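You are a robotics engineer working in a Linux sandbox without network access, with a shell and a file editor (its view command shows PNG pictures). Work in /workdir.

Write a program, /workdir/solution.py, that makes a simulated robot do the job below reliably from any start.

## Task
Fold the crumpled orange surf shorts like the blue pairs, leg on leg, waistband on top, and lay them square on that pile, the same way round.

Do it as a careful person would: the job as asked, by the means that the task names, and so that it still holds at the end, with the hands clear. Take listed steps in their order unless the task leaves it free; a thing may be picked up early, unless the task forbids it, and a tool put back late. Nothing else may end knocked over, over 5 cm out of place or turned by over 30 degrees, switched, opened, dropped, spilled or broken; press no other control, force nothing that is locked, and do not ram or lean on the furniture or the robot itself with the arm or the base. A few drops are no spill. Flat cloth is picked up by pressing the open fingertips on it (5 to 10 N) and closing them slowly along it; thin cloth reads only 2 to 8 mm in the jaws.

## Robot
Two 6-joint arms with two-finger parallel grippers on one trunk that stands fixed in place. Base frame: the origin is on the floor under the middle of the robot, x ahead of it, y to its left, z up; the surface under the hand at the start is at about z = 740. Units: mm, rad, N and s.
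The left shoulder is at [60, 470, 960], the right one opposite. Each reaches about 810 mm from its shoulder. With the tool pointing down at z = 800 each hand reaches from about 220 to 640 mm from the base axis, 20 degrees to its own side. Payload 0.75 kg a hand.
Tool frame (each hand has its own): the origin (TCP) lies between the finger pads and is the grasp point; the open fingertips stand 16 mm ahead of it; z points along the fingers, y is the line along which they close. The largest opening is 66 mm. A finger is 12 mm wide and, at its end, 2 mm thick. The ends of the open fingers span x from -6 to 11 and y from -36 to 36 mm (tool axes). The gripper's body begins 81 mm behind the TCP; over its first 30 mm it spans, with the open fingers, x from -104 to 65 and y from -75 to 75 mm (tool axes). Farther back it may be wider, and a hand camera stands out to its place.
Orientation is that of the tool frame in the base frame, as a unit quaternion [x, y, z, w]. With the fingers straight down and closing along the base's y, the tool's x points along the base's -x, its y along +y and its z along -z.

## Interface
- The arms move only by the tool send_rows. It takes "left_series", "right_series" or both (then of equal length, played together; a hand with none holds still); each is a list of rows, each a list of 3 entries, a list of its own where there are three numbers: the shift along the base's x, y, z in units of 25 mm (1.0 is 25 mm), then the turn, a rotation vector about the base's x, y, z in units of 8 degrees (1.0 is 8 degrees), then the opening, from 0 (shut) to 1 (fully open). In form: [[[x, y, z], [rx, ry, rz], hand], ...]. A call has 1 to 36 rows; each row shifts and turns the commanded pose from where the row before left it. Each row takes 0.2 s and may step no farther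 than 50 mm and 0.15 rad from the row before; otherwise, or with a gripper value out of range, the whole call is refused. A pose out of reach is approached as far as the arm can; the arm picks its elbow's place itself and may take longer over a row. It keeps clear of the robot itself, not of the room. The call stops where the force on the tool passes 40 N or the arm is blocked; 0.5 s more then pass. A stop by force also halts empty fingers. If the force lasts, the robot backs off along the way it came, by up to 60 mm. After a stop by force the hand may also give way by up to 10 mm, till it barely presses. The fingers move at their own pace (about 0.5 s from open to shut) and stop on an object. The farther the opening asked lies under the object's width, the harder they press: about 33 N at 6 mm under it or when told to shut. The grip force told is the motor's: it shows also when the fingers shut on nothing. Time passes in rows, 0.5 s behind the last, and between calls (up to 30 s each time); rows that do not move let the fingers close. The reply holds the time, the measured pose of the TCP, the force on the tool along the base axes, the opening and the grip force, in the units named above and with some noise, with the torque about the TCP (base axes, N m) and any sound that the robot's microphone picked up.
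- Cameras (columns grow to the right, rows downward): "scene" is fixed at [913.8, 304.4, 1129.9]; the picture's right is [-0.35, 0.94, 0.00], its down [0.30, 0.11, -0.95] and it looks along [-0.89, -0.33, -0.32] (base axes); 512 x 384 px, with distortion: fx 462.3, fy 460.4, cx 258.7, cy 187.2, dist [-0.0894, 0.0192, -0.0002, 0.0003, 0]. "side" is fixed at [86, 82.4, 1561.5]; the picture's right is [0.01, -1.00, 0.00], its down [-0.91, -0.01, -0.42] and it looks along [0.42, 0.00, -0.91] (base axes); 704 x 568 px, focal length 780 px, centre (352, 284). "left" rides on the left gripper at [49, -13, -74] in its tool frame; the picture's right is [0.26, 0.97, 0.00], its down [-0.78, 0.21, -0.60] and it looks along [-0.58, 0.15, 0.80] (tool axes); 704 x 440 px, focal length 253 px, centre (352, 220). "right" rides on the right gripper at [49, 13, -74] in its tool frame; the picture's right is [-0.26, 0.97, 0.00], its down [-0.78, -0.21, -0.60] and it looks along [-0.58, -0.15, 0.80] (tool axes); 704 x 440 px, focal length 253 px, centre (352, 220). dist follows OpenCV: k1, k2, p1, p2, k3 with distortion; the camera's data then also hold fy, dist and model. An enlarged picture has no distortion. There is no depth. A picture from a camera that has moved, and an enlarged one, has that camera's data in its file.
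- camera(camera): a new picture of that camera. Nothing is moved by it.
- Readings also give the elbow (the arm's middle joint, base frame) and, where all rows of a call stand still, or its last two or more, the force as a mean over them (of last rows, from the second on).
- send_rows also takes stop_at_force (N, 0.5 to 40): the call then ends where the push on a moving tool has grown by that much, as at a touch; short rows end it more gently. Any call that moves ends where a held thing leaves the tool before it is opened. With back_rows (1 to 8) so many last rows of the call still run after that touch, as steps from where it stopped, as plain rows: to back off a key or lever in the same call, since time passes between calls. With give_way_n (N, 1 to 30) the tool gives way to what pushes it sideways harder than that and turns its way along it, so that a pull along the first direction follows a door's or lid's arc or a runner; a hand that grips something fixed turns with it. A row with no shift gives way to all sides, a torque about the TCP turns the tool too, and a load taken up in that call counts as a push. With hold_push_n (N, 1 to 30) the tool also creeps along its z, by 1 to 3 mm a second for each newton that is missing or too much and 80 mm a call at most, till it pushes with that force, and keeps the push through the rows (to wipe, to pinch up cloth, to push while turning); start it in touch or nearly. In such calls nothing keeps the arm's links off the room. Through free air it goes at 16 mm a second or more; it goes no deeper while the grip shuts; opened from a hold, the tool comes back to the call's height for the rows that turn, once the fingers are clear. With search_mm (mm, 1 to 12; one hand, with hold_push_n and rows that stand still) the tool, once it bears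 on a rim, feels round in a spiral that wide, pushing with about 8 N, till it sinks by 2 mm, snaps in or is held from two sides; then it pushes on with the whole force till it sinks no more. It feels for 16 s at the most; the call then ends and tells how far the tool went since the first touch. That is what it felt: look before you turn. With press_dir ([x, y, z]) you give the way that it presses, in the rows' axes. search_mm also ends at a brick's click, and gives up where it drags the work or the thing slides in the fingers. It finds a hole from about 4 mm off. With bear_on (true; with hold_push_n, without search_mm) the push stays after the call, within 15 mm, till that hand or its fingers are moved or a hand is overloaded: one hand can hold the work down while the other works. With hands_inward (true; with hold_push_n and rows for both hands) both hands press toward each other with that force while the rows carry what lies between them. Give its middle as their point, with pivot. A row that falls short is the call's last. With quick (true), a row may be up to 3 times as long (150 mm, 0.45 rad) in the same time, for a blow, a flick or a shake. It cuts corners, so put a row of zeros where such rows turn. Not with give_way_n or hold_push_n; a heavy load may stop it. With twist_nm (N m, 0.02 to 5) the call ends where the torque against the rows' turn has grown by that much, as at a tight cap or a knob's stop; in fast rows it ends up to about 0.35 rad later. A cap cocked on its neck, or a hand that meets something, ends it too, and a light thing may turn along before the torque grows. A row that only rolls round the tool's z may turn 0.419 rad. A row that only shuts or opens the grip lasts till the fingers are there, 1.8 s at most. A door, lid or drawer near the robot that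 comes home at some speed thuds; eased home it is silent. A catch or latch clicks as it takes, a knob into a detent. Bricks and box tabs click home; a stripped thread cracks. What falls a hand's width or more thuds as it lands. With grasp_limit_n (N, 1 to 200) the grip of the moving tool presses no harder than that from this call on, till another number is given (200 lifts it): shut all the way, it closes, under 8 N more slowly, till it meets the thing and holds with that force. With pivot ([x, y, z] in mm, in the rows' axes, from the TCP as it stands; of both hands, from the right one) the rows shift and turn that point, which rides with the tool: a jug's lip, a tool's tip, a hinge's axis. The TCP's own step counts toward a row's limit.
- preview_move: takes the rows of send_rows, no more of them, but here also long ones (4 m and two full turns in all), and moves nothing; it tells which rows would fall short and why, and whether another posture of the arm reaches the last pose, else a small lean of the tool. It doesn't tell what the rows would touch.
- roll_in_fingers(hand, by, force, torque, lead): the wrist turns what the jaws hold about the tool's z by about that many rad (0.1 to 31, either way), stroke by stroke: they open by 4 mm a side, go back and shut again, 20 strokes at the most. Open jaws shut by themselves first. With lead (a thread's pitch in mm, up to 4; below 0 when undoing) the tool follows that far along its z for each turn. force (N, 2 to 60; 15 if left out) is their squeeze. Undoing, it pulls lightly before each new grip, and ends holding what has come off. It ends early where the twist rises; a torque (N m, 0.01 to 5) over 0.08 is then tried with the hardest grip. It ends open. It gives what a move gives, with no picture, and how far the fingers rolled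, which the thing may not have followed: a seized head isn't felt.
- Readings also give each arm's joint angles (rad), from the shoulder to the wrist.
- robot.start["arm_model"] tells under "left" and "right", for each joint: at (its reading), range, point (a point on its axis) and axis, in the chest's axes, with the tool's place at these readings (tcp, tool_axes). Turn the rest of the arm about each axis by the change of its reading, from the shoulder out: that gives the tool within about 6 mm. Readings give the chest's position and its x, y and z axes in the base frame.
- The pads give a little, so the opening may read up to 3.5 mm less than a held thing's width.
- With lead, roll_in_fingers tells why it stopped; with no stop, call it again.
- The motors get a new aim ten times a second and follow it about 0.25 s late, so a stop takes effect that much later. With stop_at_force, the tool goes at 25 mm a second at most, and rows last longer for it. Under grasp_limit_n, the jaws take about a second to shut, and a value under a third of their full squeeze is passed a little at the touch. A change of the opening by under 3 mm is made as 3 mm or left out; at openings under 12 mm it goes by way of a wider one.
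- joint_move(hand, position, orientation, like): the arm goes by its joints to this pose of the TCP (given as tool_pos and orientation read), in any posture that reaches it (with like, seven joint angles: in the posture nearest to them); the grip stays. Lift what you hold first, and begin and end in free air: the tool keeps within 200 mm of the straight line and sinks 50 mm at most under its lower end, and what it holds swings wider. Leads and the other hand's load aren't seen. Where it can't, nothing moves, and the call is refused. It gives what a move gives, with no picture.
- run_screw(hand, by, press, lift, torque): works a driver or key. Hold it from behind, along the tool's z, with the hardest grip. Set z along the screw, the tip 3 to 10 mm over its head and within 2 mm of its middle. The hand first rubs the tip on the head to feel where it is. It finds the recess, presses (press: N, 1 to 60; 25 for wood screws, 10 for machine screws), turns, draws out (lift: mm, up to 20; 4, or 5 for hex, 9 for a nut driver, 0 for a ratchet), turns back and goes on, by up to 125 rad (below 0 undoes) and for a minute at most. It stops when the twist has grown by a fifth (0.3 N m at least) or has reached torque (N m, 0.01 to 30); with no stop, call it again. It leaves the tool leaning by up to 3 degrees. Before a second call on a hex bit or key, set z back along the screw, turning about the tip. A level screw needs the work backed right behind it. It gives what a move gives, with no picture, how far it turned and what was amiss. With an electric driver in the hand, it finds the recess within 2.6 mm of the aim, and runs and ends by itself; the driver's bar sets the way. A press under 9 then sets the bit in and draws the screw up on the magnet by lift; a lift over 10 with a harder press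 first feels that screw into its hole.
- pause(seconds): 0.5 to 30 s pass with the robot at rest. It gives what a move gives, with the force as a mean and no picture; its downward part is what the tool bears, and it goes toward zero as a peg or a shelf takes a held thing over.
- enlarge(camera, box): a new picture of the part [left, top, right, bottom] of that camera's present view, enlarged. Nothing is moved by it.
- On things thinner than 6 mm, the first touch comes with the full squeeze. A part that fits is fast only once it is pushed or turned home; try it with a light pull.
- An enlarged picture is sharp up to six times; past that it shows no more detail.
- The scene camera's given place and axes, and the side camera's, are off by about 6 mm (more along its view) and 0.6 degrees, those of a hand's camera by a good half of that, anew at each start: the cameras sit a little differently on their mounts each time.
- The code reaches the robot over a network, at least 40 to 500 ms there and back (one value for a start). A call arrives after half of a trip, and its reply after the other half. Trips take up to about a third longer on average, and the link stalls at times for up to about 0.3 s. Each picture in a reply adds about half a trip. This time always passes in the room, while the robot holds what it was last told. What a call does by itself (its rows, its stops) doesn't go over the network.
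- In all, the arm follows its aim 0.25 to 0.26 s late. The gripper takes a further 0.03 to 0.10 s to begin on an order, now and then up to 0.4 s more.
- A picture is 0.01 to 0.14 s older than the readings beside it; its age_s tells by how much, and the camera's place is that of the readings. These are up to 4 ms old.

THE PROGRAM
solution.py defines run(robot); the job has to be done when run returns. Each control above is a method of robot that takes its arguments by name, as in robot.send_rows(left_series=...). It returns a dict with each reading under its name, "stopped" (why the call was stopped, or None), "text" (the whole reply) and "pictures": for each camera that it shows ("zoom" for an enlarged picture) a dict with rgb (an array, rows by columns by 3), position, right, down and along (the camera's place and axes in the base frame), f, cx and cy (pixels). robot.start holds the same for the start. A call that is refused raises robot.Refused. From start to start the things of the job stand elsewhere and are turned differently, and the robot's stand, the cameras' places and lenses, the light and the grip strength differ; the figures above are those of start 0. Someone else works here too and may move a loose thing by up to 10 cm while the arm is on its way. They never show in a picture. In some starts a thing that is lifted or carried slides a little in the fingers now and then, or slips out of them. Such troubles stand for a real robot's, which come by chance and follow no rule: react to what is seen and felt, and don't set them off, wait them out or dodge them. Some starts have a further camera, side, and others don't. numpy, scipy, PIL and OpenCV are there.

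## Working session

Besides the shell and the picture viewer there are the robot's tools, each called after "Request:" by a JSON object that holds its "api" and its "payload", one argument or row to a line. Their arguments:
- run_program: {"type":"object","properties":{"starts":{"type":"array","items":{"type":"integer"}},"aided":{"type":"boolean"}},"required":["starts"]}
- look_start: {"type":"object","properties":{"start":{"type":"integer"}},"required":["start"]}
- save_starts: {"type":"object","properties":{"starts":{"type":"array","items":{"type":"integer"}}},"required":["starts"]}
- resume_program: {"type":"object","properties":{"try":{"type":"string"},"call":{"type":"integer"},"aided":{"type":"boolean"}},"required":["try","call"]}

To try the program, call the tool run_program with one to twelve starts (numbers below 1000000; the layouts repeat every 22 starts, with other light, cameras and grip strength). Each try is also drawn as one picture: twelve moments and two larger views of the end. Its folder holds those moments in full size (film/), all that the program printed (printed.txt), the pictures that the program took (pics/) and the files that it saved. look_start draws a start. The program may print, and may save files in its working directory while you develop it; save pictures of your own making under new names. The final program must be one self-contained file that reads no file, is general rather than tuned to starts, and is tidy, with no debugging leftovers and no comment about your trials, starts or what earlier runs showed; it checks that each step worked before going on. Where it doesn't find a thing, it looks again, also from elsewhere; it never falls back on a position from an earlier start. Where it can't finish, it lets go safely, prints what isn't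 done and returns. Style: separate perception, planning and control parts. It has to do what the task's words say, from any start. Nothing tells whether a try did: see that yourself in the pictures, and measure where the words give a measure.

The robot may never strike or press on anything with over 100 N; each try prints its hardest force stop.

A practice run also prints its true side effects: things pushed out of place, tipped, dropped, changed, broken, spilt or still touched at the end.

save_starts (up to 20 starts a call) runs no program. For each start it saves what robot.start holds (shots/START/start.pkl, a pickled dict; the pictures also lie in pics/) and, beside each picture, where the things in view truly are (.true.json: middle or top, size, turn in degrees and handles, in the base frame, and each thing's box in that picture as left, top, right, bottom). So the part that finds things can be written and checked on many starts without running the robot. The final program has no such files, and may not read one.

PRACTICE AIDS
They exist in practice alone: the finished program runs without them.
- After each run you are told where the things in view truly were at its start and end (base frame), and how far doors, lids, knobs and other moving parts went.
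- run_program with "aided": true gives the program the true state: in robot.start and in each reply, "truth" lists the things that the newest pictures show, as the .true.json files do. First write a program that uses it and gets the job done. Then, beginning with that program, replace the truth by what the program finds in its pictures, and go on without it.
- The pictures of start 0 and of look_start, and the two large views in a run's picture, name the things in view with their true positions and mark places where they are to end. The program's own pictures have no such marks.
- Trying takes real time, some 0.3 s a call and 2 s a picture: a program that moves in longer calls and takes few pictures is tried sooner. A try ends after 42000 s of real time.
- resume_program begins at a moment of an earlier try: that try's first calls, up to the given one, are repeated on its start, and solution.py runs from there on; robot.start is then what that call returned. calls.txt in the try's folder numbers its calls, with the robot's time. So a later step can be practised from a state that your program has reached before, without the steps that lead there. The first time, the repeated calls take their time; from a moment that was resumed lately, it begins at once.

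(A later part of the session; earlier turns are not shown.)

```bash
cd /workdir; cat src/c_planning.py
```

```text
# ------------------------------------------------------------------------------ planning

STRETCH = 586.0  # from the shoulder to the wrist, a little short of the arm's end
FULL_STRETCH = 594.0
LEAST_BEND = 10.0  # of the wrist; when it is straight, the forearm spins


@dataclass(frozen=True)
class Pose:
    """A hand's fingertips. At yaw 0 the fingers close along y. They lean from straight down
    by `out` away from the shoulder and by `across` to the left of that."""

    hand: str
    tip: np.ndarray
    yaw: float
    out: float = 0.0
    across: float = 0.0
    opening: float = 1.0

    @property
    def bearing(self):
        return angle_of(self.tip - SHOULDER[self.hand])

    @property
    def axes(self):
        lean = self.out * heading(self.bearing - 90) + self.across * heading(self.bearing)
        turn = Rotation.from_rotvec(np.radians(lean)) * Rotation.from_rotvec(np.radians(self.yaw * UP))
        return turn.as_matrix() * [-1, 1, -1]

    def but(self, **changes):
        return replace(self, **changes)

    def moved(self, shift, **changes):
        return replace(self, tip=self.tip + shift, **changes)

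    def leaning(self, toward, by):
        out, across, _ = by * heading(toward - self.bearing)
        return self.but(out=out, across=across)

    def pointing_at(self, point):
        way = point - self.tip
        return self.leaning(angle_of(way), np.degrees(np.arctan2(np.hypot(*way[:2]), -way[2])))

    def wrist(self, out):
        """How far out from the shoulder and how far above it the wrist is at that lean."""
        x, y, z = self.tip - SHOULDER[self.hand]
        lean = np.radians(np.hypot(out, self.across))
        per_degree = np.radians(1) * np.sinc(lean / np.pi) * WRIST
        r = np.hypot(np.hypot(x, y) - per_degree * out, per_degree * self.across)
        return r, z + WRIST * np.cos(lean)

    def stretch(self, out):
        """The wrist's distance from the shoulder; low down, the shoulder's stop adds to it."""
        r, z = self.wrist(out)
        return np.maximum(np.hypot(r, z), np.where(z < 60, np.hypot(r - 302.3, z - 46.8) + 296, 0))

    def in_reach(self, limit=STRETCH):
        """This pose, leaning out no more than the arm needs to get there."""
        if self.stretch(self.out) <= limit:
            return self
        outs = np.arange(self.out, 125, 0.25)
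        stretches = self.stretch(outs)
        return self.but(out=outs[np.argmax(stretches <= max(limit, stretches.min() + 2))])

    def reachable(self):
        pose = self.in_reach(FULL_STRETCH)
        r, z = pose.wrist(pose.out)
        forearm = np.degrees(np.arctan2(z, r) - np.arccos(min(np.hypot(r, z) / 606, 1)))
        return pose.stretch(pose.out) <= FULL_STRETCH and forearm + 90 - pose.out >= LEAST_BEND

    def level(self, roll=0.0):
        """This pose with both fingertips at one height, or the right one lower by `roll`. It
        leans along the pads to get there, and the yaw gives way to the reach."""
        off = wrap(2 * (self.yaw - self.bearing)) / 2
        for give in np.linspace(0, off, 12):
            for lean in range(0, 53, 2):
                yaw = self.yaw - give
                way = lean * heading(self.bearing + off - give) + roll * heading(yaw + 90)
                pose = self.but(yaw=yaw).leaning(angle_of(way), np.linalg.norm(way))
                if pose.stretch(pose.out) <= STRETCH:
                    return pose
        return pose

    def toward(self, other, share):
        names = ("tip", "yaw", "out", "across", "opening")
        return self.but(**{name: (1 - share) * getattr(self, name) + share * getattr(other, name)
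                           for name in names})


def pose_from_reading(reading, last):
    """The pose that the hand reads; the yaw's count of turns and the opening are from `last`."""
    axes = Rotation.from_quat(reading[last.hand + "_orientation"]).as_matrix()
    tip = np.array(reading[last.hand + "_tool_pos"]) + TIP * axes[:, 2]
    pose = last.but(tip=tip, yaw=0.0).pointing_at(tip + axes[:, 2])
    x, y, _ = pose.axes.T @ axes[:, 0]
    return pose.but(yaw=wrap(-np.degrees(np.arctan2(y, x)), last.yaw))


def row_between(start, end):
    a, b = start.axes, end.axes
    shift = end.tip - start.tip - TIP * (b[:, 2] - a[:, 2])
    turn = np.degrees(Rotation.from_matrix(b @ a.T).as_rotvec())
    return [(shift / 25).tolist(), (turn / 8).tolist(), float(np.clip(end.opening, 0, 1))]


def steps_between(starts, ends, count, pace):
    """At least `count` steps for each hand, none longer than `pace` plain rows."""
    while True:
        steps = {hand: [] for hand in starts}
        longest = 0.0
        for hand, last in starts.items():
            limit = max(STRETCH, last.stretch(last.out), ends[hand].stretch(ends[hand].out)) + 0.01
            for i in range(1, count + 1):
                pose = starts[hand].toward(ends[hand], i / count).in_reach(limit)
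                row = row_between(last, pose)
                longest = max(longest, np.linalg.norm(row[0]) / 1.98, np.linalg.norm(row[1]) / 1.06)
                steps[hand].append((pose, row))
                last = pose
        if longest <= pace:
            return steps
        count = max(count + 1, int(count * longest / pace))


@dataclass
class Grasp:
    """Where the fingers start to close, the way in to there, and how the hand shifts as they
    close. `correct` makes a better grasp from a close view, or None if it shows no cloth."""

    pose: Pose
    way_in: np.ndarray
    rake: np.ndarray = field(default_factory=lambda: np.zeros(3))
    correct: Callable = None

    def hover(self, height):
        return self.pose.moved(-self.way_in / abs(self.way_in[2]) * height).in_reach()

    def closing(self, share, rise=0.0):
        return self.pose.moved(self.rake * share + rise * UP, opening=self.pose.opening * (1 - share))


def slanted(pose):
    """A way in along the fingers and a little sideways, which keeps the cloth in view."""
    return pose.axes[:, 2] + 0.3 * pose.axes[:, 0] - 0.3 * UP


# Where the hands look from: the first pose, and others for a second look.
TABLE_VIEWS = [Pose(LEFT, np.array(tip, float), yaw).pointing_at(np.array(spot, float))
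               for tip, yaw, spot in (((250, 400, 1200), -25, (290, 60, 760)),
                                      ((280, 300, 1220), 0, (340, 200, 760)),
                                      ((280, 200, 1200), -25, (330, -100, 760)))]
PILE_PLACES = [np.array([295.0, y, 764]) for y in (-220, -100, -340)]
ASIDE = {LEFT: Pose(LEFT, np.array([330.0, 400, 960]), 0),
         RIGHT: Pose(RIGHT, np.array([330.0, -620, 1000]), 0)}


def sighting(hand, spot, yaw, distance, behind):
    """The pose from which the spot shows that far ahead of the fingertips and that far behind
    them, on the camera's side. The hand leans no more than it must."""
    pose = Pose(hand, spot, yaw)
    for out in range(60):
        pose = pose.but(out=out)
        pose = pose.but(tip=spot - pose.axes @ [behind, 0, distance])
        if pose.stretch(out) <= STRETCH:
            break
    return pose


def pile_view(near):
    """From high up, for a pile with that near left corner."""
    tip = offset(near, 0, -95, -158, 1200)
    return Pose(RIGHT, tip, 15).pointing_at(offset(near, 0, 25, -118, 760))


def watch_pose(pile):
    """The camera looks along the pile's left edge, so that heights hardly shift what it sees."""
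    return Pose(LEFT, pile.place(-45, -70, 1080), 55, 49, 24)


def plan_draw_nearer(heap):
    """Where to press on the heap and how to shift it for the right hand; None if it reaches."""
    if flat_distance(heap.hems, SHOULDER[RIGHT]) < 622:
        return None
    x = np.clip(heap.hems[0], 300, 325)
    y = SHOULDER[RIGHT][1] + np.sqrt(560 ** 2 - (x - SHOULDER[RIGHT][0]) ** 2)
    press = Pose(LEFT, offset(heap.hems, heap.turn, 132, 14, 737), 90)
    return press, np.array([x, y, heap.hems[2]]) - heap.hems


def spatula(corner_, turn, depth, z, opening=1.0):
    """The left hand, tipped over, with its lower fingertip that deep under the band's corner."""
    lean = np.radians(55)
    to_middle = 33 * opening * (np.cos(lean) * heading(turn - 90) + np.sin(lean) * UP)
    tip = offset(corner_, turn, 5, -depth, z) + to_middle
    return Pose(LEFT, tip, turn, opening=opening).leaning(turn - 90, 55)


def hems_grasp(tips, turn, z):
    """Both inner hems between the fingers. Where the hand has to lean over to get there, its
    lower finger rakes them toward the other one."""
    pose = Pose(RIGHT, offset(tips, turn, 24, 2, z), turn + 15)
    level, rake = pose.level(), np.zeros(3)
    if np.hypot(level.out, level.across) <= 26 and abs(level.yaw - pose.yaw) < 1:
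        pose = level.moved(max(0, 54 * level.axes[:, 2] @ heading(turn) - 5) * heading(turn))
    else:
        pose = pose.in_reach()
        slope = abs(pose.axes[2, 1])
        rake = 14 * min(1, slope / 0.3) * heading(turn + 105) - 31 * slope * UP
        pose = pose.but(out=pose.moved(rake).in_reach().out).moved((33 * slope + 1) * UP)

    def correct(view):
        seen = HEM_TIPS.close_up(view, tips, turn)
        return None if seen is None else hems_grasp(seen, turn, z)

    return Grasp(pose, slanted(pose), rake, correct)


# How far the waistband is from the pile's left edge: as the shorts are laid leg on leg, with
# their hems on the pile, and once their hip has been drawn clear of it.
GAP_LAID, GAP_DRAWN = 335.0, 385.0
SPAN = 392.0  # from the hand at the waistband to the one at the hems


def hands_along(pile, out=250, z=1150, yaw=-90):
    """The hands that carry the waistband and the hems, that far out from where they lay them."""
    x, y = min(pile.near[0] + 15 + out, 705), pile.near[1] - 18 + GAP_LAID
    return (Pose(LEFT, np.array([x, y, z]), yaw, opening=0).leaning(-90, 45),
            Pose(RIGHT, np.array([x, y - SPAN, z + 25]), 85, opening=0))


def plan_leg_on_leg(pile):
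    """Out, and down toward the robot, which draws the hanging shorts flat."""
    return [(rows, *hands_along(pile, *place)) for rows, *place in (
        (3, 385, 1085), (3, 350, 1000), (8, 85, 815, -70), (4, 0, 760, -45))]


def plan_wipe(half, pile):
    """Where the left hand holds the shorts down, and where the right one's strokes start and
    end: one aslant and one down the leg. They keep to the part that lies on the pile."""
    pile_edge = half.place(0, 190, 0)[1] - pile.place(190, 0, 0)[1]
    start = Pose(RIGHT, half.place(max(360, pile_edge + 38), 195, 762), half.turn + 120).level()
    pin = Pose(LEFT, half.place(150, 95, 722), 90).level()
    return pin, start, [start.moved(85 * heading(half.turn - course)).level() for course in (60, 90)]


# The line across the hips: how far down from the waistband the hands take it, at the leg-on-leg
# fold and at the side seam, and how far inside that seam.
FOLD_AT, HIP_AT = 252.0, 277.0
HIP_INSET = 46.0


def fold_grasp(edge):
    """The leg-on-leg fold at that point, one finger on the table beside it."""
    pose = Pose(LEFT, offset(edge, 0, 12, 0, 731), 90, opening=0.7).level()

    def correct(view):
        seen = edge_point(view, edge, 180)
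        return None if seen is None else fold_grasp(seen)

    return Grasp(pose, slanted(pose), 10 * heading(pose.yaw - 90), correct)


def hip_grasp(edge, half, z):
    """Both legs just inside the side seam, which runs through about that point."""
    edge = edge + (HIP_AT - half.down(edge - [HIP_INSET, 0, 0])) * heading(half.turn - 76)
    pose = Pose(RIGHT, offset(edge, 0, -HIP_INSET, 0, z), 0).level()

    def correct(view):
        seen = edge_point(view, edge, 0)
        return None if seen is None else hip_grasp(seen, half, z)

    return Grasp(pose, pose.axes[:, 2] - 0.3 * UP, correct=correct)


SLANT = 42.0  # the left arm reaches the pile's near corner only, so the shorts land turned
LAY_ALONG = 92.0


def hands_across(fold, span, turn, low):
    """The hands that carry the fold across the hips; the right one is lower by `low`."""
    while not Pose(LEFT, fold, 0).reachable():
        fold = fold + [0, 2, 0]
    hip = offset(fold, turn, 25 - low, -span, fold[2] - low)
    return (Pose(LEFT, fold, turn, opening=0),
            Pose(RIGHT, hip, turn - 90, opening=0).leaning(turn, 25 - low))


def plan_hang(fold, span, pile):
    top = np.array([pile.near[0] + 45, fold[1] + 40, 1065])
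    return [(3, *hands_across(offset(fold, 0, 10, 15, 900), span, 90, 25)),
            (5, *hands_across(top, span, 90, 25))]


def plan_lay(span, pile):
    """The legs touch down first; drawn toward the robot, the waistband comes to lie on them."""
    turn = pile.turn + SLANT
    return [(rows, *hands_across(offset(pile.place(LAY_ALONG, -8, z), turn, back, 0, z), span, turn, low))
            for rows, back, z, low in ((10, 255, 1075, 25), (3, 245, 985, 25), (6, 120, 900, 15),
                                       (4, 45, 850, 5), (3, 0, 822, 0))]


# The folded shorts are towed by their hip corner. They follow straight when the hand pulls along
# PULL in their own axes. The more the pull bends from that toward the robot, the faster they
# turn, till at FULL_BEND they swing round the middle of their left edge.
PULL = 225.0
FULL_BEND, SWING_BEND = 63.0, 70.0
SWING_RADIUS = 225.0
TOW_HEIGHT = 805.0


@dataclass(frozen=True)
class Packet:
    """The folded shorts in tow: the grip, and the near and far ends of their left edge."""

    grip: np.ndarray
    near: np.ndarray
    far: np.ndarray

    @classmethod
    def laid(cls, grip, span, turn):
        near = offset(grip, turn, -30, span + 18, 0)
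        return cls(grip, near, near + FOLD_AT * heading(turn))

    @property
    def turn(self):
        return angle_of(self.far - self.near)

    def placed(self, grip, near, growth=1.0):
        """With the grip and the near corner there; the far corner turns along with them."""
        swing = angle_of(near - grip) - angle_of(self.near - self.grip)
        return Packet(grip, near, near + growth * (self.far - self.near)[:2] @ axes_at(swing))

    def towed(self, distance, bend):
        """After the hand has gone that far with that bend. As the cloth swings, it slackens
        across and is drawn out along."""
        share = min(1, np.sin(np.radians(bend)) / np.sin(np.radians(FULL_BEND)))
        swing = -np.degrees(share * distance / SWING_RADIUS)
        course = self.turn + PULL - bend + swing / 2
        grip = self.grip + distance * np.sinc(swing / 360) * heading(course)
        slack = np.exp(swing / 1000)
        near = grip + slack * (self.near - self.grip)[:2] @ axes_at(swing)
        return self.placed(grip, near, 1 / slack)

    def seen_at(self, grip, near, far):
        """Put right by the grip as read, and by the corners where they fit the shorts' shape."""
        if near is None or not 165 < flat_distance(near, grip) < 265:
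            return self.placed(grip, self.near + grip - self.grip)
        if far is None or not 205 < flat_distance(near, far) < 320:
            return self.placed(grip, near)
        return Packet(grip, near, far)

    def misses(self, pile):
        """How far it is off along the pile, across it and in its turn, in units of what will do."""
        near, far, grip = pile.measure(np.array([self.near, self.far, self.grip]))
        along = 0.65 * (grip[0] - 34) + 0.35 * (far[0] - 277)
        across = (near[1] + far[1]) / 2 - 13
        return np.array([along / 6, across / 4.5, (self.turn - pile.turn) / 1.5])

    def hand(self, pile, lead):
        lean = np.clip((pile.measure(self.grip)[0] - 60) / 6, 0, 30)
        pose = Pose(RIGHT, self.grip + lead, self.turn - 90, opening=0)
        return pose.leaning(self.turn, lean).in_reach()


def plan_tow(packet, pile):
    """The packet at every few millimetres of the hand's way. A swing aims the shorts, a pull
    brings them onto the pile and a second swing squares them. Cloth cannot be pushed, so a last
    short pull is kept in reserve."""
    reserve = 0.4 * max(0, packet.turn - pile.turn)

    def stretches(aim, pull, swing, last, pull_bend, swing_bend):
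        return (aim, SWING_BEND), (pull, pull_bend), (swing, swing_bend), (last, pull_bend)

    def costs(values):
        end = packet
        for stretch in stretches(*values):
            end = end.towed(*stretch)
        aim, _, _, last, pull_bend, swing_bend = values
        return [*end.misses(pile), aim / 120, (last - reserve) / 15,
                pull_bend / 25, (swing_bend - SWING_BEND) / 15]

    best = least_squares(costs, [10, 40, 60, 1, -1, SWING_BEND], x_scale=[4, 4, 4, 4, 2, 2],
                         bounds=([0, 0, 0, 0, -35, 60], [200, 300, 350, 100, 0, 84])).x
    way = [packet]
    for distance, bend in stretches(*best):
        count = round(distance / 4)
        for _ in range(count):
            way.append(way[-1].towed(distance / count, bend))
    return way


def first_stretch(way):
    """A few points on the first part of that way; the nearer its end, the shorter the part."""
    last = min(len(way) - 1, int(np.clip(0.6 * len(way), 6, 13)))
    return way[last:0:-4][::-1]


def plan_spread(lie, pile):
    """Where to press on the legs' outer corner, and the stroke that draws it to the pile's edge."""
    short = min(-lie.over["right"], 45)
    spot = pile.place(lie.hems - 50, PILE_SIZE[1] + lie.over["right"] - 32, 760)
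    return Pose(RIGHT, spot, pile.turn - 90, opening=0.5), (short + 8) * heading(pile.turn - 95)
```

```bash
cd /workdir; cat src/d_control.py src/e_job.py
```

```text
# ------------------------------------------------------------------------------- control


class Arms:
    """Moves the hands through poses and keeps track of where they are commanded to be."""

    def __init__(self, robot):
        self.robot = robot
        self.reading = robot.start
        self.aim = {hand: pose_from_reading(robot.start, Pose(hand, UP, 0.0)) for hand in HANDS}
        self.mount = {hand: np.zeros(3) for hand in HANDS}
        self.table_edge = -np.inf

    def opening(self, hand):
        return self.reading[hand + "_opening"]

    def tip(self, hand):
        return pose_from_reading(self.reading, self.aim[hand]).tip

    def picture(self, hand):
        return self.robot.camera(camera=hand)["pictures"][hand]

    def look(self, hand):
        return View(self.picture(hand), self.mount[hand], self.table_edge)

    def move(self, *legs, quick=False, **options):
        """Each leg is a least number of rows and the poses at its end. False if it was stopped."""
        legs = list(legs)
        for _ in range(len(legs) + 2):
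            steps, owners = self._plan(legs, 2 if quick else 1)
            ended = self._play(steps, quick=quick, **options)
            if ended is None:
                return True
            stop = self.reading["stopped"]
            if stop and "left the tool" not in stop:
                return False
            legs = legs[owners[ended] + (not stop):]
            if not legs:
                return True
        return False

    def _plan(self, legs, pace):
        now = {pose.hand: self.aim[pose.hand] for leg in legs for pose in leg[1:]}
        steps, owners = {hand: [] for hand in now}, []
        for number, (count, *poses) in enumerate(legs):
            ends = {**now, **{pose.hand: pose.in_reach(FULL_STRETCH) for pose in poses}}
            for hand, more in steps_between(now, ends, count, pace).items():
                steps[hand] += more
            owners += [number] * len(more)
            now = {hand: steps[hand][-1][0] for hand in now}
        return steps, owners

    def _play(self, steps, **options):
        """Sends the steps; returns the one at which the robot ended early, or None."""
        for first in range(0, len(next(iter(steps.values()))), 36):
            part = {hand: some[first:first + 36] for hand, some in steps.items()}
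            series = {hand + "_series": [row for _, row in some] for hand, some in part.items()}
            self.reading = self.robot.send_rows(**series, **options)
            notes = [str(note) for name, note in self.reading.items()
                     if note and (name == "stopped" or "out of reach" in name)]
            if notes:
                number = re.search(r"row (\d+)", " ".join(notes))
                row = min([int(number.group(1)) if number else 1] + [len(s) for s in part.values()]) - 1
                for hand, some in part.items():
                    self.aim[hand] = pose_from_reading(self.reading, some[row][0])
                return first + row
            self.aim.update({hand: some[-1][0] for hand, some in part.items()})
        return None

    def lowest(self, hand):
        """The height of the lower fingertip, as read."""
        pose = pose_from_reading(self.reading, self.aim[hand])
        return pose.tip[2] - self.opening(hand) / 2 * abs(pose.axes[2, 1])

    def feel_table(self, pose):
        """Steps down from the pose till the hand stays behind; the height that it reads there."""
        self.move((3, pose))
        heights = [self.lowest(pose.hand)]
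        for step in range(1, 10):
            self.move((1, pose.moved(-7 * step * UP)))
            heights.append(self.lowest(pose.hand))
            if heights[-2] - heights[-1] < 3 and heights[-1] < TABLE + 20:
                return (heights[-2] + heights[-1]) / 2
        return None

    def creep(self, poses, lag=np.zeros(3)):
        """Through the poses and exactly to the last; returns how far the aim has to lead."""
        for pose in poses[:-1]:
            self.move((2, pose.moved(lag)))
            lag = lag + np.clip(pose.tip - self.tip(pose.hand), -7, 7)
        for _ in range(8):
            self.move((2, poses[-1].moved(lag)))
            error = poses[-1].tip - self.tip(poses[-1].hand)
            off = np.abs(error) > [2.2, 3, 1.6]
            if not off.any():
                break
            lag = lag + off * np.sign(error) * np.clip(np.abs(error), 3, 8)
        return lag

    def home_in(self, hand, mark, guess, turn, height=130, yaw=0):
        """Goes over a landmark and looks, until it is seen where it was expected. If it is not
        there, the hand looks from higher up."""
        def look_from(distance, behind):
            self.move((1, sighting(hand, at_height(guess, mark.z), yaw, distance, behind)), quick=True)
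            return self.look(hand)

        for tolerance in (20, 20, 30, 40, 50):
            seen = mark.close_up(look_from(height, 25), guess, turn)
            if seen is not None and flat_distance(seen, guess) < tolerance:
                return seen
            guess = mark.overall(look_from(330, -60), guess, turn) if seen is None else seen
            if guess is None:
                break
        return None

    def close_in(self, grasp, heights=(95, 42)):
        """Comes down to the grasp in stages and corrects it by what the hand's camera sees."""
        self.move((1, grasp.hover(heights[0] + 50)), (1, grasp.hover(heights[0])), quick=True)
        stage = 0
        for _ in range(5):
            last, grasp = grasp, grasp.correct(self.look(grasp.pose.hand))
            if grasp is None:
                break
            change = flat_distance(last.pose.tip, grasp.pose.tip)
            if stage == 1 and change < 12:
                return grasp
            stage = 0 if change > 50 else 1
            self.move((1, grasp.hover(heights[stage] + 45)), (2, grasp.hover(heights[stage])))
        return None

    def levelled(self, grasp):
        """Rocks the open fingertips on the cloth; the grasp with which both bear alike."""
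        pose, rolls, torques = grasp.pose, np.linspace(7, -7, 5), []
        self.move((2, replace(grasp, pose=pose.level(rolls[0])).hover(12)))
        for roll in rolls:
            self.move((2, pose.level(roll)))
            torques.append(self.reading[pose.hand + "_ft_torque"] @ heading(pose.yaw))
        roll = np.interp((torques[0] + torques[-1]) / 2, np.maximum.accumulate(torques), rolls)
        grasp = replace(grasp, pose=pose.level(roll if torques[-1] - torques[0] > 0.2 else 0))
        self.move((2, grasp.hover(35)))
        return grasp

    def pinch(self, *grasps):
        """From a hover: down, and slowly shut. What the arms trail by is made up for."""
        grasps = [replace(g, pose=g.pose.moved(np.clip(
            self.aim[g.pose.hand].tip - self.tip(g.pose.hand), -8, 8) * [1, 1, 0])) for g in grasps]
        shutting = [(min(1, i / 6), 2 * (i % 2)) for i in range(1, 10)] + [(1, 5)]
        return self.move((2, *[g.hover(12) for g in grasps]), (2, *[g.pose for g in grasps]),
                         *[(1, *[g.closing(*stage) for g in grasps]) for stage in shutting])

    def draw(self, press, shift):
        """Presses the open fingertips on the cloth and slides it over the table."""
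        start, end = press.level(), press.moved(shift).level()
        self.move((1, start.moved(120 * UP)), quick=True)
        self.move((2, start.moved(50 * UP)), (4, start), (int(np.linalg.norm(shift) / 18) + 1, end),
                  (1, end.moved(4 * UP)), (3, end.moved(90 * UP)))

    def wipe(self, pin, start, ends):
        """One hand holds the cloth down while the other strokes it, once to each end."""
        legs = [(2, pin.moved(50 * UP), start.moved(55 * UP))]
        for end in ends:
            onward = heading(angle_of(end.tip - start.tip))
            legs += [(3, pin, start), (7, end), (1, end.moved(8 * onward + 12 * UP)),
                     (2, end.moved(15 * onward + 70 * UP)), (2, start.moved(55 * UP))]
        self.move((1, pin.moved(120 * UP), start.moved(110 * UP)), quick=True)
        self.move(*legs[:-1], (2, pin.moved(12 * UP)), (2, pin.moved(90 * UP)))

    def holds(self, hand, least=1.2):
        return self.aim[hand].opening < 0.1 and self.opening(hand) > least

    def let_go(self, height=TABLE + 25):
        """Lowers what the hands hold to that height, opens them and takes them clear."""
        held = [pose for hand, pose in self.aim.items() if self.holds(hand)]
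        low = [pose.but(tip=at_height(pose.tip, min(pose.tip[2], height))) for pose in held]
        if low:
            self.move((4, *low), (3, *[pose.but(opening=0.7) for pose in low]))
        clear = [pose.but(tip=at_height(pose.tip, max(pose.tip[2], height + 100)), opening=1)
                 for pose in self.aim.values()]
        self.move((3, *clear))


# ------------------------------------------------------------------------------- the job


def need(found, what):
    if found is None:
        raise Failed(what)
    return found


class Job:
    """The steps in their order, and what is known of the pile and of the cameras."""

    def __init__(self, robot):
        self.arms = Arms(robot)
        self.start_pictures = robot.start["pictures"]
        self.pile = None
        self.camera_turn = {}

    def do(self):
        self.survey()
        self.take_heap()
        half = self.lay_leg_on_leg()
        span = self.take_across(half)
        packet = self.lay_on_pile(span)
        self.tow(packet)
        self.tidy()

    def survey(self):
        """Finds the pile; its corners also tell how the cameras are turned at their far views."""
        arms = self.arms
        arms.move((1, TABLE_VIEWS[0], pile_view(PILE_PLACES[0])), quick=True)
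        for hand in HANDS:
            arms.mount[hand] = mount_shift(hand, [arms.picture(hand), self.start_pictures[hand]])
        for place in PILE_PLACES:
            arms.move((1, pile_view(place)), quick=True)
            rough = find_pile(arms.look(RIGHT), place + [139, -158, 0])
            if rough is not None:
                break
        near, far, hip = need(rough, "the blue pile was not found")
        self.pile = pile = Pile.through(self.pile_corner(PILE_NEAR, near), self.pile_corner(PILE_FAR, far),
                                        self.pile_corner(PILE_HIP, hip, yaw=-90))
        arms.table_edge = pile.near[0] - 42
        for poses in ([pile_view(pile.near)], [watch_pose(pile), ASIDE[RIGHT]]):
            arms.move((1, *poses), quick=True)
            self.camera_turn[poses[0].hand] = need(camera_turn(arms.look(poses[0].hand), pile),
                                                   "the blue pile was lost from view")

    def far_view(self, hand):
        return self.arms.look(hand).turned(self.camera_turn[hand])

    def pile_corner(self, mark, guess, yaw=0, heights=(130, 55)):
        for height in heights:
            guess = need(self.arms.home_in(RIGHT, mark, guess, 0, height, yaw),
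                         "a corner of the blue pile was not found")
        return guess

    def locate_heap(self):
        """The crumpled shorts, drawn to where both hands reach them."""
        arms = self.arms
        for attempt in range(6):
            arms.move((1, TABLE_VIEWS[attempt // 2]), quick=True)
            rough = find_heap(arms.look(LEFT), np.array([450.0, 110, 0]))
            hems = None if rough is None else arms.home_in(LEFT, HEM_TIPS, rough.hems, rough.turn)
            if hems is None:
                continue
            waist = arms.home_in(LEFT, WAIST_TIP, rough.waist + hems - rough.hems, rough.turn)
            if waist is None or not 200 < flat_distance(waist, hems) < 285:
                continue
            heap = Heap(waist, hems)
            nearer = plan_draw_nearer(heap)
            if nearer is None:
                return heap
            arms.draw(*nearer)
        raise Failed("the orange shorts were not found within reach")

    def take_heap(self):
        """The left hand gets the middle of the waistband and the right one both inner hems."""
        arms = self.arms
        for _ in range(3):
            heap = self.locate_heap()
            grasp = arms.close_in(hems_grasp(heap.hems, heap.turn, 733))
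            if grasp and self.take_waist(heap) and self.take_hems(heap, grasp):
                return
            arms.let_go(TABLE + 45)
            arms.move((1, ASIDE[RIGHT]), quick=True)
        raise Failed("the waistband and the hems could not be grasped")

    def take_waist(self, heap):
        """Slides a finger under the corner where the waistband is doubled over, and shuts."""
        arms, turn = self.arms, heap.turn
        corner_ = offset(heap.waist, turn, 3, -19, TABLE + BAND_HEIGHT)

        def at(depth, z, opening=1.0):
            return spatula(corner_, turn, depth, z, opening)

        def seen_in(view, z, reach):
            seen = find_band_corner(view, at_height(corner_, z), turn, reach)
            return at_height(corner_, z) if seen is None else seen

        arms.move((1, at(-45, 835)), quick=True)
        arms.move((3, at(-32, 782)))
        view = arms.look(LEFT)
        corner_ = find_band_corner(view, corner_, turn, 35)
        table = None if corner_ is None else arms.feel_table(at(-32, 757))
        if table is None:
            return False
        corner_, z = seen_in(view, table + BAND_HEIGHT, 25), table + 24.5
        lead = arms.creep([at(-30, z - 14), at(-24, z - 7), at(-18, z - 3), at(-12, z)])
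        corner_ = seen_in(arms.look(LEFT), corner_[2], 15)
        lead = arms.creep([at(-6, z)], lead)
        for depth in (19, 28):
            way = [(2, at(depth / 2, z)), (2, at(depth, z + 1)), (1, at(depth, z + 1)),
                   (2, at(depth, z + 7, 0.4)), (2, at(depth, z + 13, 0)), (1, at(depth, z + 14, 0))]
            arms.move(*[(rows, pose.moved(lead)) for rows, pose in way])
            if arms.holds(LEFT, 3.0 if depth == 19 else 1.5):
                return True
            z -= 4
            arms.move((2, at(depth, z + 2).moved(lead)), (3, at(-8, z - 2).moved(lead)))
        return False

    def take_hems(self, heap, grasp):
        """One hem alone reads thinner than two; then the fingers try again, pressing deeper."""
        arms = self.arms
        for z in (727, 723, None):
            arms.pinch(grasp)
            if arms.holds(RIGHT, 2.3) or z is None:
                break
            arms.move((3, grasp.closing(0, 5)), (2, grasp.hover(42)))
            grasp = arms.close_in(hems_grasp(offset(heap.hems, heap.turn, 8, 5, 751), heap.turn, z))
            if not grasp:
                break
        return arms.holds(RIGHT, 2.3)

    def lay_leg_on_leg(self):
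        arms = self.arms
        arms.move((4, arms.aim[LEFT].moved(90 * UP), arms.aim[RIGHT].moved(110 * UP)),
                  (1, *hands_along(self.pile)))
        if not (arms.holds(LEFT) and arms.holds(RIGHT) and arms.move(*plan_leg_on_leg(self.pile))):
            raise Failed("the shorts slipped or caught while they were laid leg on leg")
        left, right = arms.aim[LEFT].but(opening=0.35), arms.aim[RIGHT].but(opening=0.6)
        arms.move((1, left.moved(4 * UP), right.moved(2 * UP)),
                  (2, left.moved([0, 25, 15]), right.moved(8 * UP)),
                  (2, left.moved([0, 60, 80]), right.moved(90 * UP)))
        fold_end = arms.home_in(LEFT, FOLD_END, left.tip + [-25, 25, 0], 0, 85)
        return Half.expected_at(need(fold_end, "the shorts do not lie leg on leg"))

    def locate_half(self, guess):
        """The corners of the shorts as they lie leg on leg; the pile is checked on as well."""
        arms, pile = self.arms, self.pile
        self.pile = pile.moved(self.pile_corner(PILE_HIP, pile.hip, -90, [55]) - pile.hip)
        arms.move((1, arms.aim[RIGHT].moved(70 * UP)), quick=True)
        corners = [arms.home_in(hand, mark, point, guess.turn, 85) for hand, mark, point in (
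            (RIGHT, HEM_END, guess.hem_end), (LEFT, BAND_END, guess.band_end), (LEFT, FOLD_END, guess.fold_end))]
        return Half(*[need(point, "the shorts do not lie leg on leg") for point in corners[::-1]])

    def smooth(self, half):
        """Wipes the legs till they reach their full length, and draws the hip clear of the pile."""
        for _ in range(3):
            self.arms.wipe(*plan_wipe(half, self.pile))
            short = np.array([0, self.pile.near[1] + GAP_DRAWN - half.fold_end[1], 0])
            if short[1] > 22:
                self.arms.draw(Pose(LEFT, half.place(55, 135, 729), 90 + half.turn), short + [0, 20, 0])
                half = half.moved(short)
            seen = self.locate_half(half)
            half = seen if seen.in_shape else Half.expected_at(seen.fold_end)
            if seen.in_shape and seen.side > 450:
                break
        return need(seen if seen.in_shape else None, "the shorts do not lie smoothly leg on leg")

    def take_across(self, half):
        """Both hands get the line across the hips; returns how far apart they hold it."""
        arms = self.arms
        for attempt in range(3):
            half = self.smooth(half)
            seam = half.band_end + 0.61 * (half.hem_end - half.band_end) + [12, 0, 0]
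            hip = arms.close_in(hip_grasp(at_height(seam, 750), half, 718 - 3 * attempt))
            hip = hip and arms.levelled(hip)
            fold = hip and arms.close_in(fold_grasp(half.place(FOLD_AT, 0, 750)))
            if fold and arms.pinch(fold, hip) and arms.holds(LEFT) and arms.holds(RIGHT, 4.8):
                left, right = arms.aim[LEFT], arms.aim[RIGHT]
                slack = 18 * heading(angle_of(left.tip - right.tip))
                arms.move((2, left.moved(22 * UP), right.moved(slack + 28 * UP)),
                          (4, left.moved(110 * UP), right.moved(slack + 120 * UP)))
                if arms.holds(LEFT) and arms.holds(RIGHT, 5.4 if attempt < 2 else 4.4):
                    return flat_distance(left.tip, right.tip + slack)
                half = half.moved(np.array([0, -25, 0]))
            arms.let_go()
        raise Failed("the shorts lie leg on leg, but could not be taken across the hips")

    def lay_on_pile(self, span):
        arms, pile = self.arms, self.pile
        for legs in (plan_hang(arms.aim[LEFT].tip, span, pile), plan_lay(span, pile)):
            if not (arms.move(*legs) and arms.holds(LEFT) and arms.holds(RIGHT)):
                raise Failed("the shorts slipped or caught on the way to the pile")
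        left = arms.aim[LEFT].but(out=0, opening=0.35)
        arms.move((2, left.moved([0, 3, 0])), (2, left.moved([-25, 40, 25])), (2, left.moved([-45, 125, 90])))
        arms.move((1, watch_pose(pile)), quick=True)
        return Packet.laid(self.tow_grip(), span, pile.turn + SLANT + 5)

    def tow_grip(self):
        return at_height(self.arms.tip(RIGHT) - self.pile.hip_error, TOW_HEIGHT)

    def watch(self, packet):
        view = self.far_view(LEFT)
        return packet.seen_at(self.tow_grip(),
                              packet_corner(view, PACKET_NEAR, packet.near, packet.turn, self.pile),
                              packet_corner(view, PACKET_FAR, packet.far, packet.turn, self.pile))

    def tow(self, packet):
        """In short stretches, each planned from where the left corners are seen."""
        arms, pile = self.arms, self.pile
        for stretch in range(12):
            packet = self.watch(packet)
            way = plan_tow(packet, pile)
            if np.sum(packet.misses(pile) ** 2) - np.sum(way[-1].misses(pile) ** 2) < 1:
                break
            if len(way) > 150 - 10 * stretch:
                raise Failed("the folded shorts do not follow the hand onto the pile")
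            lead, way = (arms.aim[RIGHT].tip - packet.grip) * [1, 1, 0], first_stretch(way)
            if not (arms.move(*[(1, step.hand(pile, lead)) for step in way]) and arms.holds(RIGHT)):
                raise Failed("the folded shorts slipped or caught before they were square on the pile")
            packet = way[-1]
        down = arms.aim[RIGHT].moved(-13 * UP)
        arms.move((2, down), (2, down.moved([-6, 0, 2], opening=0.45)), (3, down.moved([-12, 0, 70], opening=0.45)))

    def inspect(self):
        self.arms.move((1, pile_view(self.pile.near), ASIDE[LEFT]), quick=True)
        return need(find_lie(self.far_view(RIGHT), self.pile), "the shorts are not on the pile")

    def tidy(self):
        """Strokes the legs out to the pile's edge, and checks how the shorts lie."""
        lie = self.inspect()
        last = np.inf
        while 14 < lie.narrow < last - 4 and lie.over["right"] < -5:
            self.arms.draw(*plan_spread(lie, self.pile))
            last, lie = lie.narrow, self.inspect()
        if lie.faults:
            raise Failed("the shorts lie folded on the pile, but differ from it: " + ", ".join(lie.faults))


def run(robot):
    job = Job(robot)
    try:
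        job.do()
    except (Failed, robot.Refused, ValueError) as trouble:
        job.arms.let_go(TOW_HEIGHT)
        print("Not done:", trouble)
    else:
        print("The shorts lie folded on the pile.")
```

```bash
cd /workdir; cat tmp/reg.py | head -60; cat exp/dbg2.py; cat exp/v1.py; ls runs | grep 043; tail -c 1500 runs/043_start91/printed.txt
```

```text
import re,glob,sys,numpy as np, itertools
np.set_printoptions(suppress=True,precision=2,linewidth=200)
SET={'040':(256,277),'041':(254,278),'042':(253,278)}
rows=[];names=[]
for d in sorted(glob.glob('runs/04[012]_start*')):
    s=open(d+'/printed.txt').read(); h=re.findall(r'half t\d+ turn (\S+) x (\S+) gap (\S+) W (\S+) (\S+) O (\S+) (\S+) side (\S+) \| err N (\S+) (\S+) W (\S+) (\S+)',s)
    o=re.search(r'over (\S+) (\S+) (\S+) (\S+) hems (\S+) true (\S+) (\S+) (\S+) (\S+) \S+ \| O (\S+) (\S+), O (\S+) (\S+), W (\S+) (\S+), W (\S+) (\S+), N (\S+) (\S+)',s)
    g=re.findall(r'g (-?\d+) (-?\d+) K (-?\d+) (-?\d+) t(-?\d+) N (-?\d+) (-?\d+)',s)
    if not(h and o) or d.endswith('041_start57'): continue
    h=np.array(h[-1],float); o=np.array(o.groups(),float); g=np.array(g[-1],float); F,H=SET[d[5:8]]; t=g[4]
    span=float(re.search(r'span (\d+)',s)[1]); roll=float(re.findall(r'roll (\S+);',s)[-1])
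    rows.append(dict(turn=h[0],x=h[1],gap=h[2],Wd=h[3],Wo=h[4],D=np.hypot(h[5],h[6]),side=h[7],span=span,roll=roll,
      width=o[2]+o[3]-1.4*(H-F-25),WN=(o[13]+o[15])/2-o[17]-(H-F-25)-3.1*t,length=o[5]+o[6]-(F-253),plen=o[0]+o[1]-(F-253),hems=o[4]-(g[0]-30),skew=g[0]-g[2]-3.7*t,two=d[5:8]!='040')); names.append(d[5:])
X={k:np.array([r[k] for r in rows],float) for k in rows[0]}; feats=['turn','x','gap','Wd','Wo','D','side','span','roll','two']
for y in ('width','WN','length','plen','hems','skew'):
    print(y,'mean %.1f sd %.1f'%(X[y].mean(),X[y].std())); res=[]
    for n in (1,2):
        r=[]
        for c in itertools.combinations(feats,n):
            A=np.c_[np.ones(len(rows)),np.array([X[k]-X[k].mean() for k in c]).T]; b=np.linalg.lstsq(A,X[y],rcond=None)[0]; r.append((np.std(X[y]-A@b),c,b[1:]))
        for e,c,b in sorted(r,key=lambda q:q[0])[:3]: print('   %.1f'%e,c,b)
print({k:round(X[k].mean(),1) for k in feats},len(rows))


import json, os, traceback
np.set_printoptions(suppress=True, precision=0, linewidth=200)
DBG = {}
I = lambda v: 'None' if v is None else ' '.join('%.0f' % x for x in np.ravel(v))
P_ = lambda *a: print(*a, end='; ')
class SPY:
    def __init__(s, robot):
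        s.r = robot; s.start = robot.start; s.Refused = robot.Refused; s.f = open('log.jsonl', 'w'); s.tr = s.blue = s.pending = None; s.n = 0; s.arms = None; DBG['spy'] = s; s.log('start', robot.start)
    def log(s, tag, r):
        for t in r.get('truth', []):
            if t['name'].startswith('orange'): s.tr = t
            if 'blue' in t['name'] and t['centre'][2] > 758:
                if s.blue and flat_distance(s.blue['centre'], t['centre']) + abs(s.blue['yaw'] - t['yaw']) > 3: P_('PILE MOVED', s.n, I(np.subtract(t['centre'], s.blue['centre'])[:2]))
                s.blue = t
        d = {k: v for k, v in r.items() if k not in ('pictures', 'text', 'arm_model')}; d['tag'] = tag; d['call'] = s.n; s.n += 1
        if s.arms: d['aim'] = {h: [*p.tip, p.yaw, p.out, p.across, p.opening] for h, p in s.arms.aim.items()}
        s.f.write(json.dumps(d, default=lambda o: o.tolist()) + '\n'); s.f.flush(); return r
    def flush(s):
        if s.pending: r, s.pending = s.pending, None; s.log('move', r)
    def send_rows(s, **k):
        s.flush(); r = s.r.send_rows(**k); odd = [f'{a[:24]} {str(b)[:60]}' for a, b in r.items() if a.startswith('stopped in') or 'out of reach' in a]
        if odd: P_(f'!{s.n} t={r["time"]}', *odd)
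        s.pending = r; return r
    def camera(s, camera): s.flush(); return s.log('cam ' + camera, s.r.camera(camera=camera))
def hook(owner, name, after=None, before=None):
    old = owner[name] if isinstance(owner, dict) else getattr(owner, name)
    def new(*a, **k):
        if before: before(*a, **k)
        r = old(*a, **k)
        if after: after(r, *a, **k)
        return r
    owner.__setitem__(name, new) if isinstance(owner, dict) else setattr(owner, name, new)
def true_pile():
    b = DBG['spy'].blue
    if not b: return DBG['job'].pile
    c = np.array(b['centre'], float); t = b['yaw'] + 90; n = c - 139 * heading(t) + 158.5 * heading(t + 90); return Pile(n, t, n + 280 * heading(t - 90))
def GRIP(tag):
    a = DBG['job'].arms; P_(tag, *['%.1f/%.0f' % (a.opening(h), a.reading[h + '_grip_force']) for h in HANDS if a.opening(h) < 30])
def on_survey(r, j):
    p = true_pile(); P_('pile', I(p.near[:2]), 'err', ', '.join(I((getattr(j.pile, n) - getattr(p, n))[:2]) for n in ('near', 'far', 'hip')))
def on_half(h, *a):
    if not isinstance(h, Half): return
    t = DBG['spy'].tr; m = lambda p: I(((np.array(p) - h.fold_end) @ axes_at(h.turn).T)[::-1] * [-1, 1])
    print('\n half t%.0f turn %.0f x %.0f gap %.0f' % (DBG['job'].arms.reading['time'], h.turn, h.fold_end[0], h.fold_end[1] - DBG['job'].pile.near[1]), 'W', m(h.band_end), 'O', m(h.hem_end), 'side %.0f' % h.side, end=' ')
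    if t: c = np.array(t['own_corners']); P_('| err N', I((h.fold_end - t['neck'])[:2]), 'W', I((h.band_end - c[2:].mean(0))[:2]), 'O', m(c[0]), ',', m(c[1]), 'dW %.0f' % flat_distance(c[2], c[3]), 'top %.0f' % t['top_z'])
def on_plan(path, packet, pile):
    P_('g', I(pile.measure(packet.grip)), 'K', I(pile.measure(packet.near)), 't%.0f' % (packet.turn - pile.turn), 'N', I(pile.measure(DBG.get('N', packet.far))), 'L%d' % (4 * len(path)), *(['MISS'] if DBG.get('miss') else [])); DBG['miss'] = 0
def on_check(r, view, pile):
    t = DBG['spy'].tr; print('\n over', None if r is None else I(list(r.over.values())) + ' hems %.0f' % r.hems, end=' ')
    if t:
        p = true_pile(); m = p.measure(np.array(t['corners'] + t['own_corners'] + [t['neck']])); true = [-m[:, 0].min(), m[:, 0].max() - 278, -m[:, 1].min(), m[:, 1].max() - 317]
        P_('true', I(true), 'OK' if all(-25 <= x <= 15 for x in true) else 'off', '|', ', '.join(n + ' ' + I(q) for n, q in zip(['O', 'O', 'W', 'W', 'N'], m[4:])), 'top %.0f' % t['top_z'], 't', DBG['job'].arms.reading['time'])
def at_hang(*a):
    pass
real_run = run
def run(robot):
    spy = SPY(robot); G = globals(); k = variant(spy); values = variant_values(k); G.update(values); P_('variant', k, *values.values())
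    def made(r, j, robot): DBG['job'] = j; spy.arms = j.arms
    if not G.get('HOOKED'):
        G['HOOKED'] = True
        hook(Job, '__init__', lambda r, j, robot: (DBG.update(job=j), setattr(DBG['spy'], 'arms', j.arms))); hook(Arms, '_play', lambda *a, **k: DBG['spy'].flush())
        hook(Job, 'survey', on_survey); hook(Job, 'locate_half', on_half); hook(G, 'plan_tow', on_plan); hook(G, 'find_lie', on_check)
        hook(G, 'packet_corner', lambda r, *a: DBG.update(miss=1) if r is None else DBG.update(N=r)); hook(Arms, 'draw', lambda r, a, p, s: P_('draw', I(s[:2]))); hook(Arms, 'let_go', before=lambda *a: GRIP('LET GO'))
        hook(Job, 'take_waist', lambda r, *a: GRIP('waist %s' % r)); hook(Arms, 'pinch', lambda r, a, *g: GRIP('pinch lean %.0f' % np.hypot(g[-1].pose.out, g[-1].pose.across)))
        hook(Job, 'take_across', lambda r, *a: GRIP('span %.0f' % r)); hook(Job, 'lay_on_pile', lambda *a: (GRIP('laid'), print()))
        hook(G, 'plan_wipe', lambda r, h, p: P_('wipe z', I(r[1].tip[2])))
        EXTRA(G)
    DBG.pop('end', None); DBG.pop('wide', None)
    try: real_run(spy)
    except Exception: print(traceback.format_exc()[-600:])

def variant_values(k):
    return {}
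def EXTRA(G):
    def wide(j, half):
        if DBG.get('wide', 0) < 1:
            DBG['wide'] = DBG.get('wide', 0) + 1; m = half.fold_end + [130, -230, 0]; a = j.arms
            a.move((1, Pose(RIGHT, np.array([m[0] - 230, m[1] - 40, 1200]), 15).pointing_at(m + [-140, 0, 0])), quick=True); a.picture(RIGHT)
    hook(Job, 'locate_half', before=wide)
    hook(Arms, 'levelled', lambda r, *a: P_('roll %.1f' % np.degrees(r.pose.axes[2, 1])))
043_start102
043_start103
043_start106
043_start109
043_start123
043_start88
043_start89
043_start90
043_start91
043_start95
043_start97
043_start99
variant 0; pile 294 -204 err -1 4, -1 11, 9 -8; waist True 6.1/6; pinch lean 16 6.1/7 8.6/7; wipe z 762; draw 0 68; 
 half t86 turn -6 x 305 gap 390 W -6 187 O 468 298 side 487 | err N -11 11 W 5 14 O 477 262 , 467 276 dW 21 top 810; roll 1.7; pinch lean 2 4.2/10 8.5/11; span 179 3.9/10 7.5/8; laid 7.5/7; 
g 224 93 K 57 -24 t53 N 203 -215 L356; g 233 140 K 54 18 t56 N 191 -182 L324; g 247 189 K 64 77 t59 N 187 -129 L300; g 255 236 K 72 127 t59 N 195 -82 L248; g 209 256 K 60 116 t47 N 227 -67 L196; g 158 260 K 44 93 t34 N 259 -53 L144; g 108 251 K 32 67 t21 N 275 -28 L92; g 62 231 K 29 41 t11 N 275 -6 L44; g 41 218 K 25 28 t5 N 275 6 L20; g 27 207 K 24 18 t1 N 276 14 L4; 
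 over -9 17 -6 7 hems 197 true -1 12 -17 5 OK | O 182 302, O 173 322, W 286 215, W 267 209, N 290 37 top 813 t 134.3; LET GO; Not done: the shorts lie folded on the pile, but differ from it: far edge by 17 mm
```

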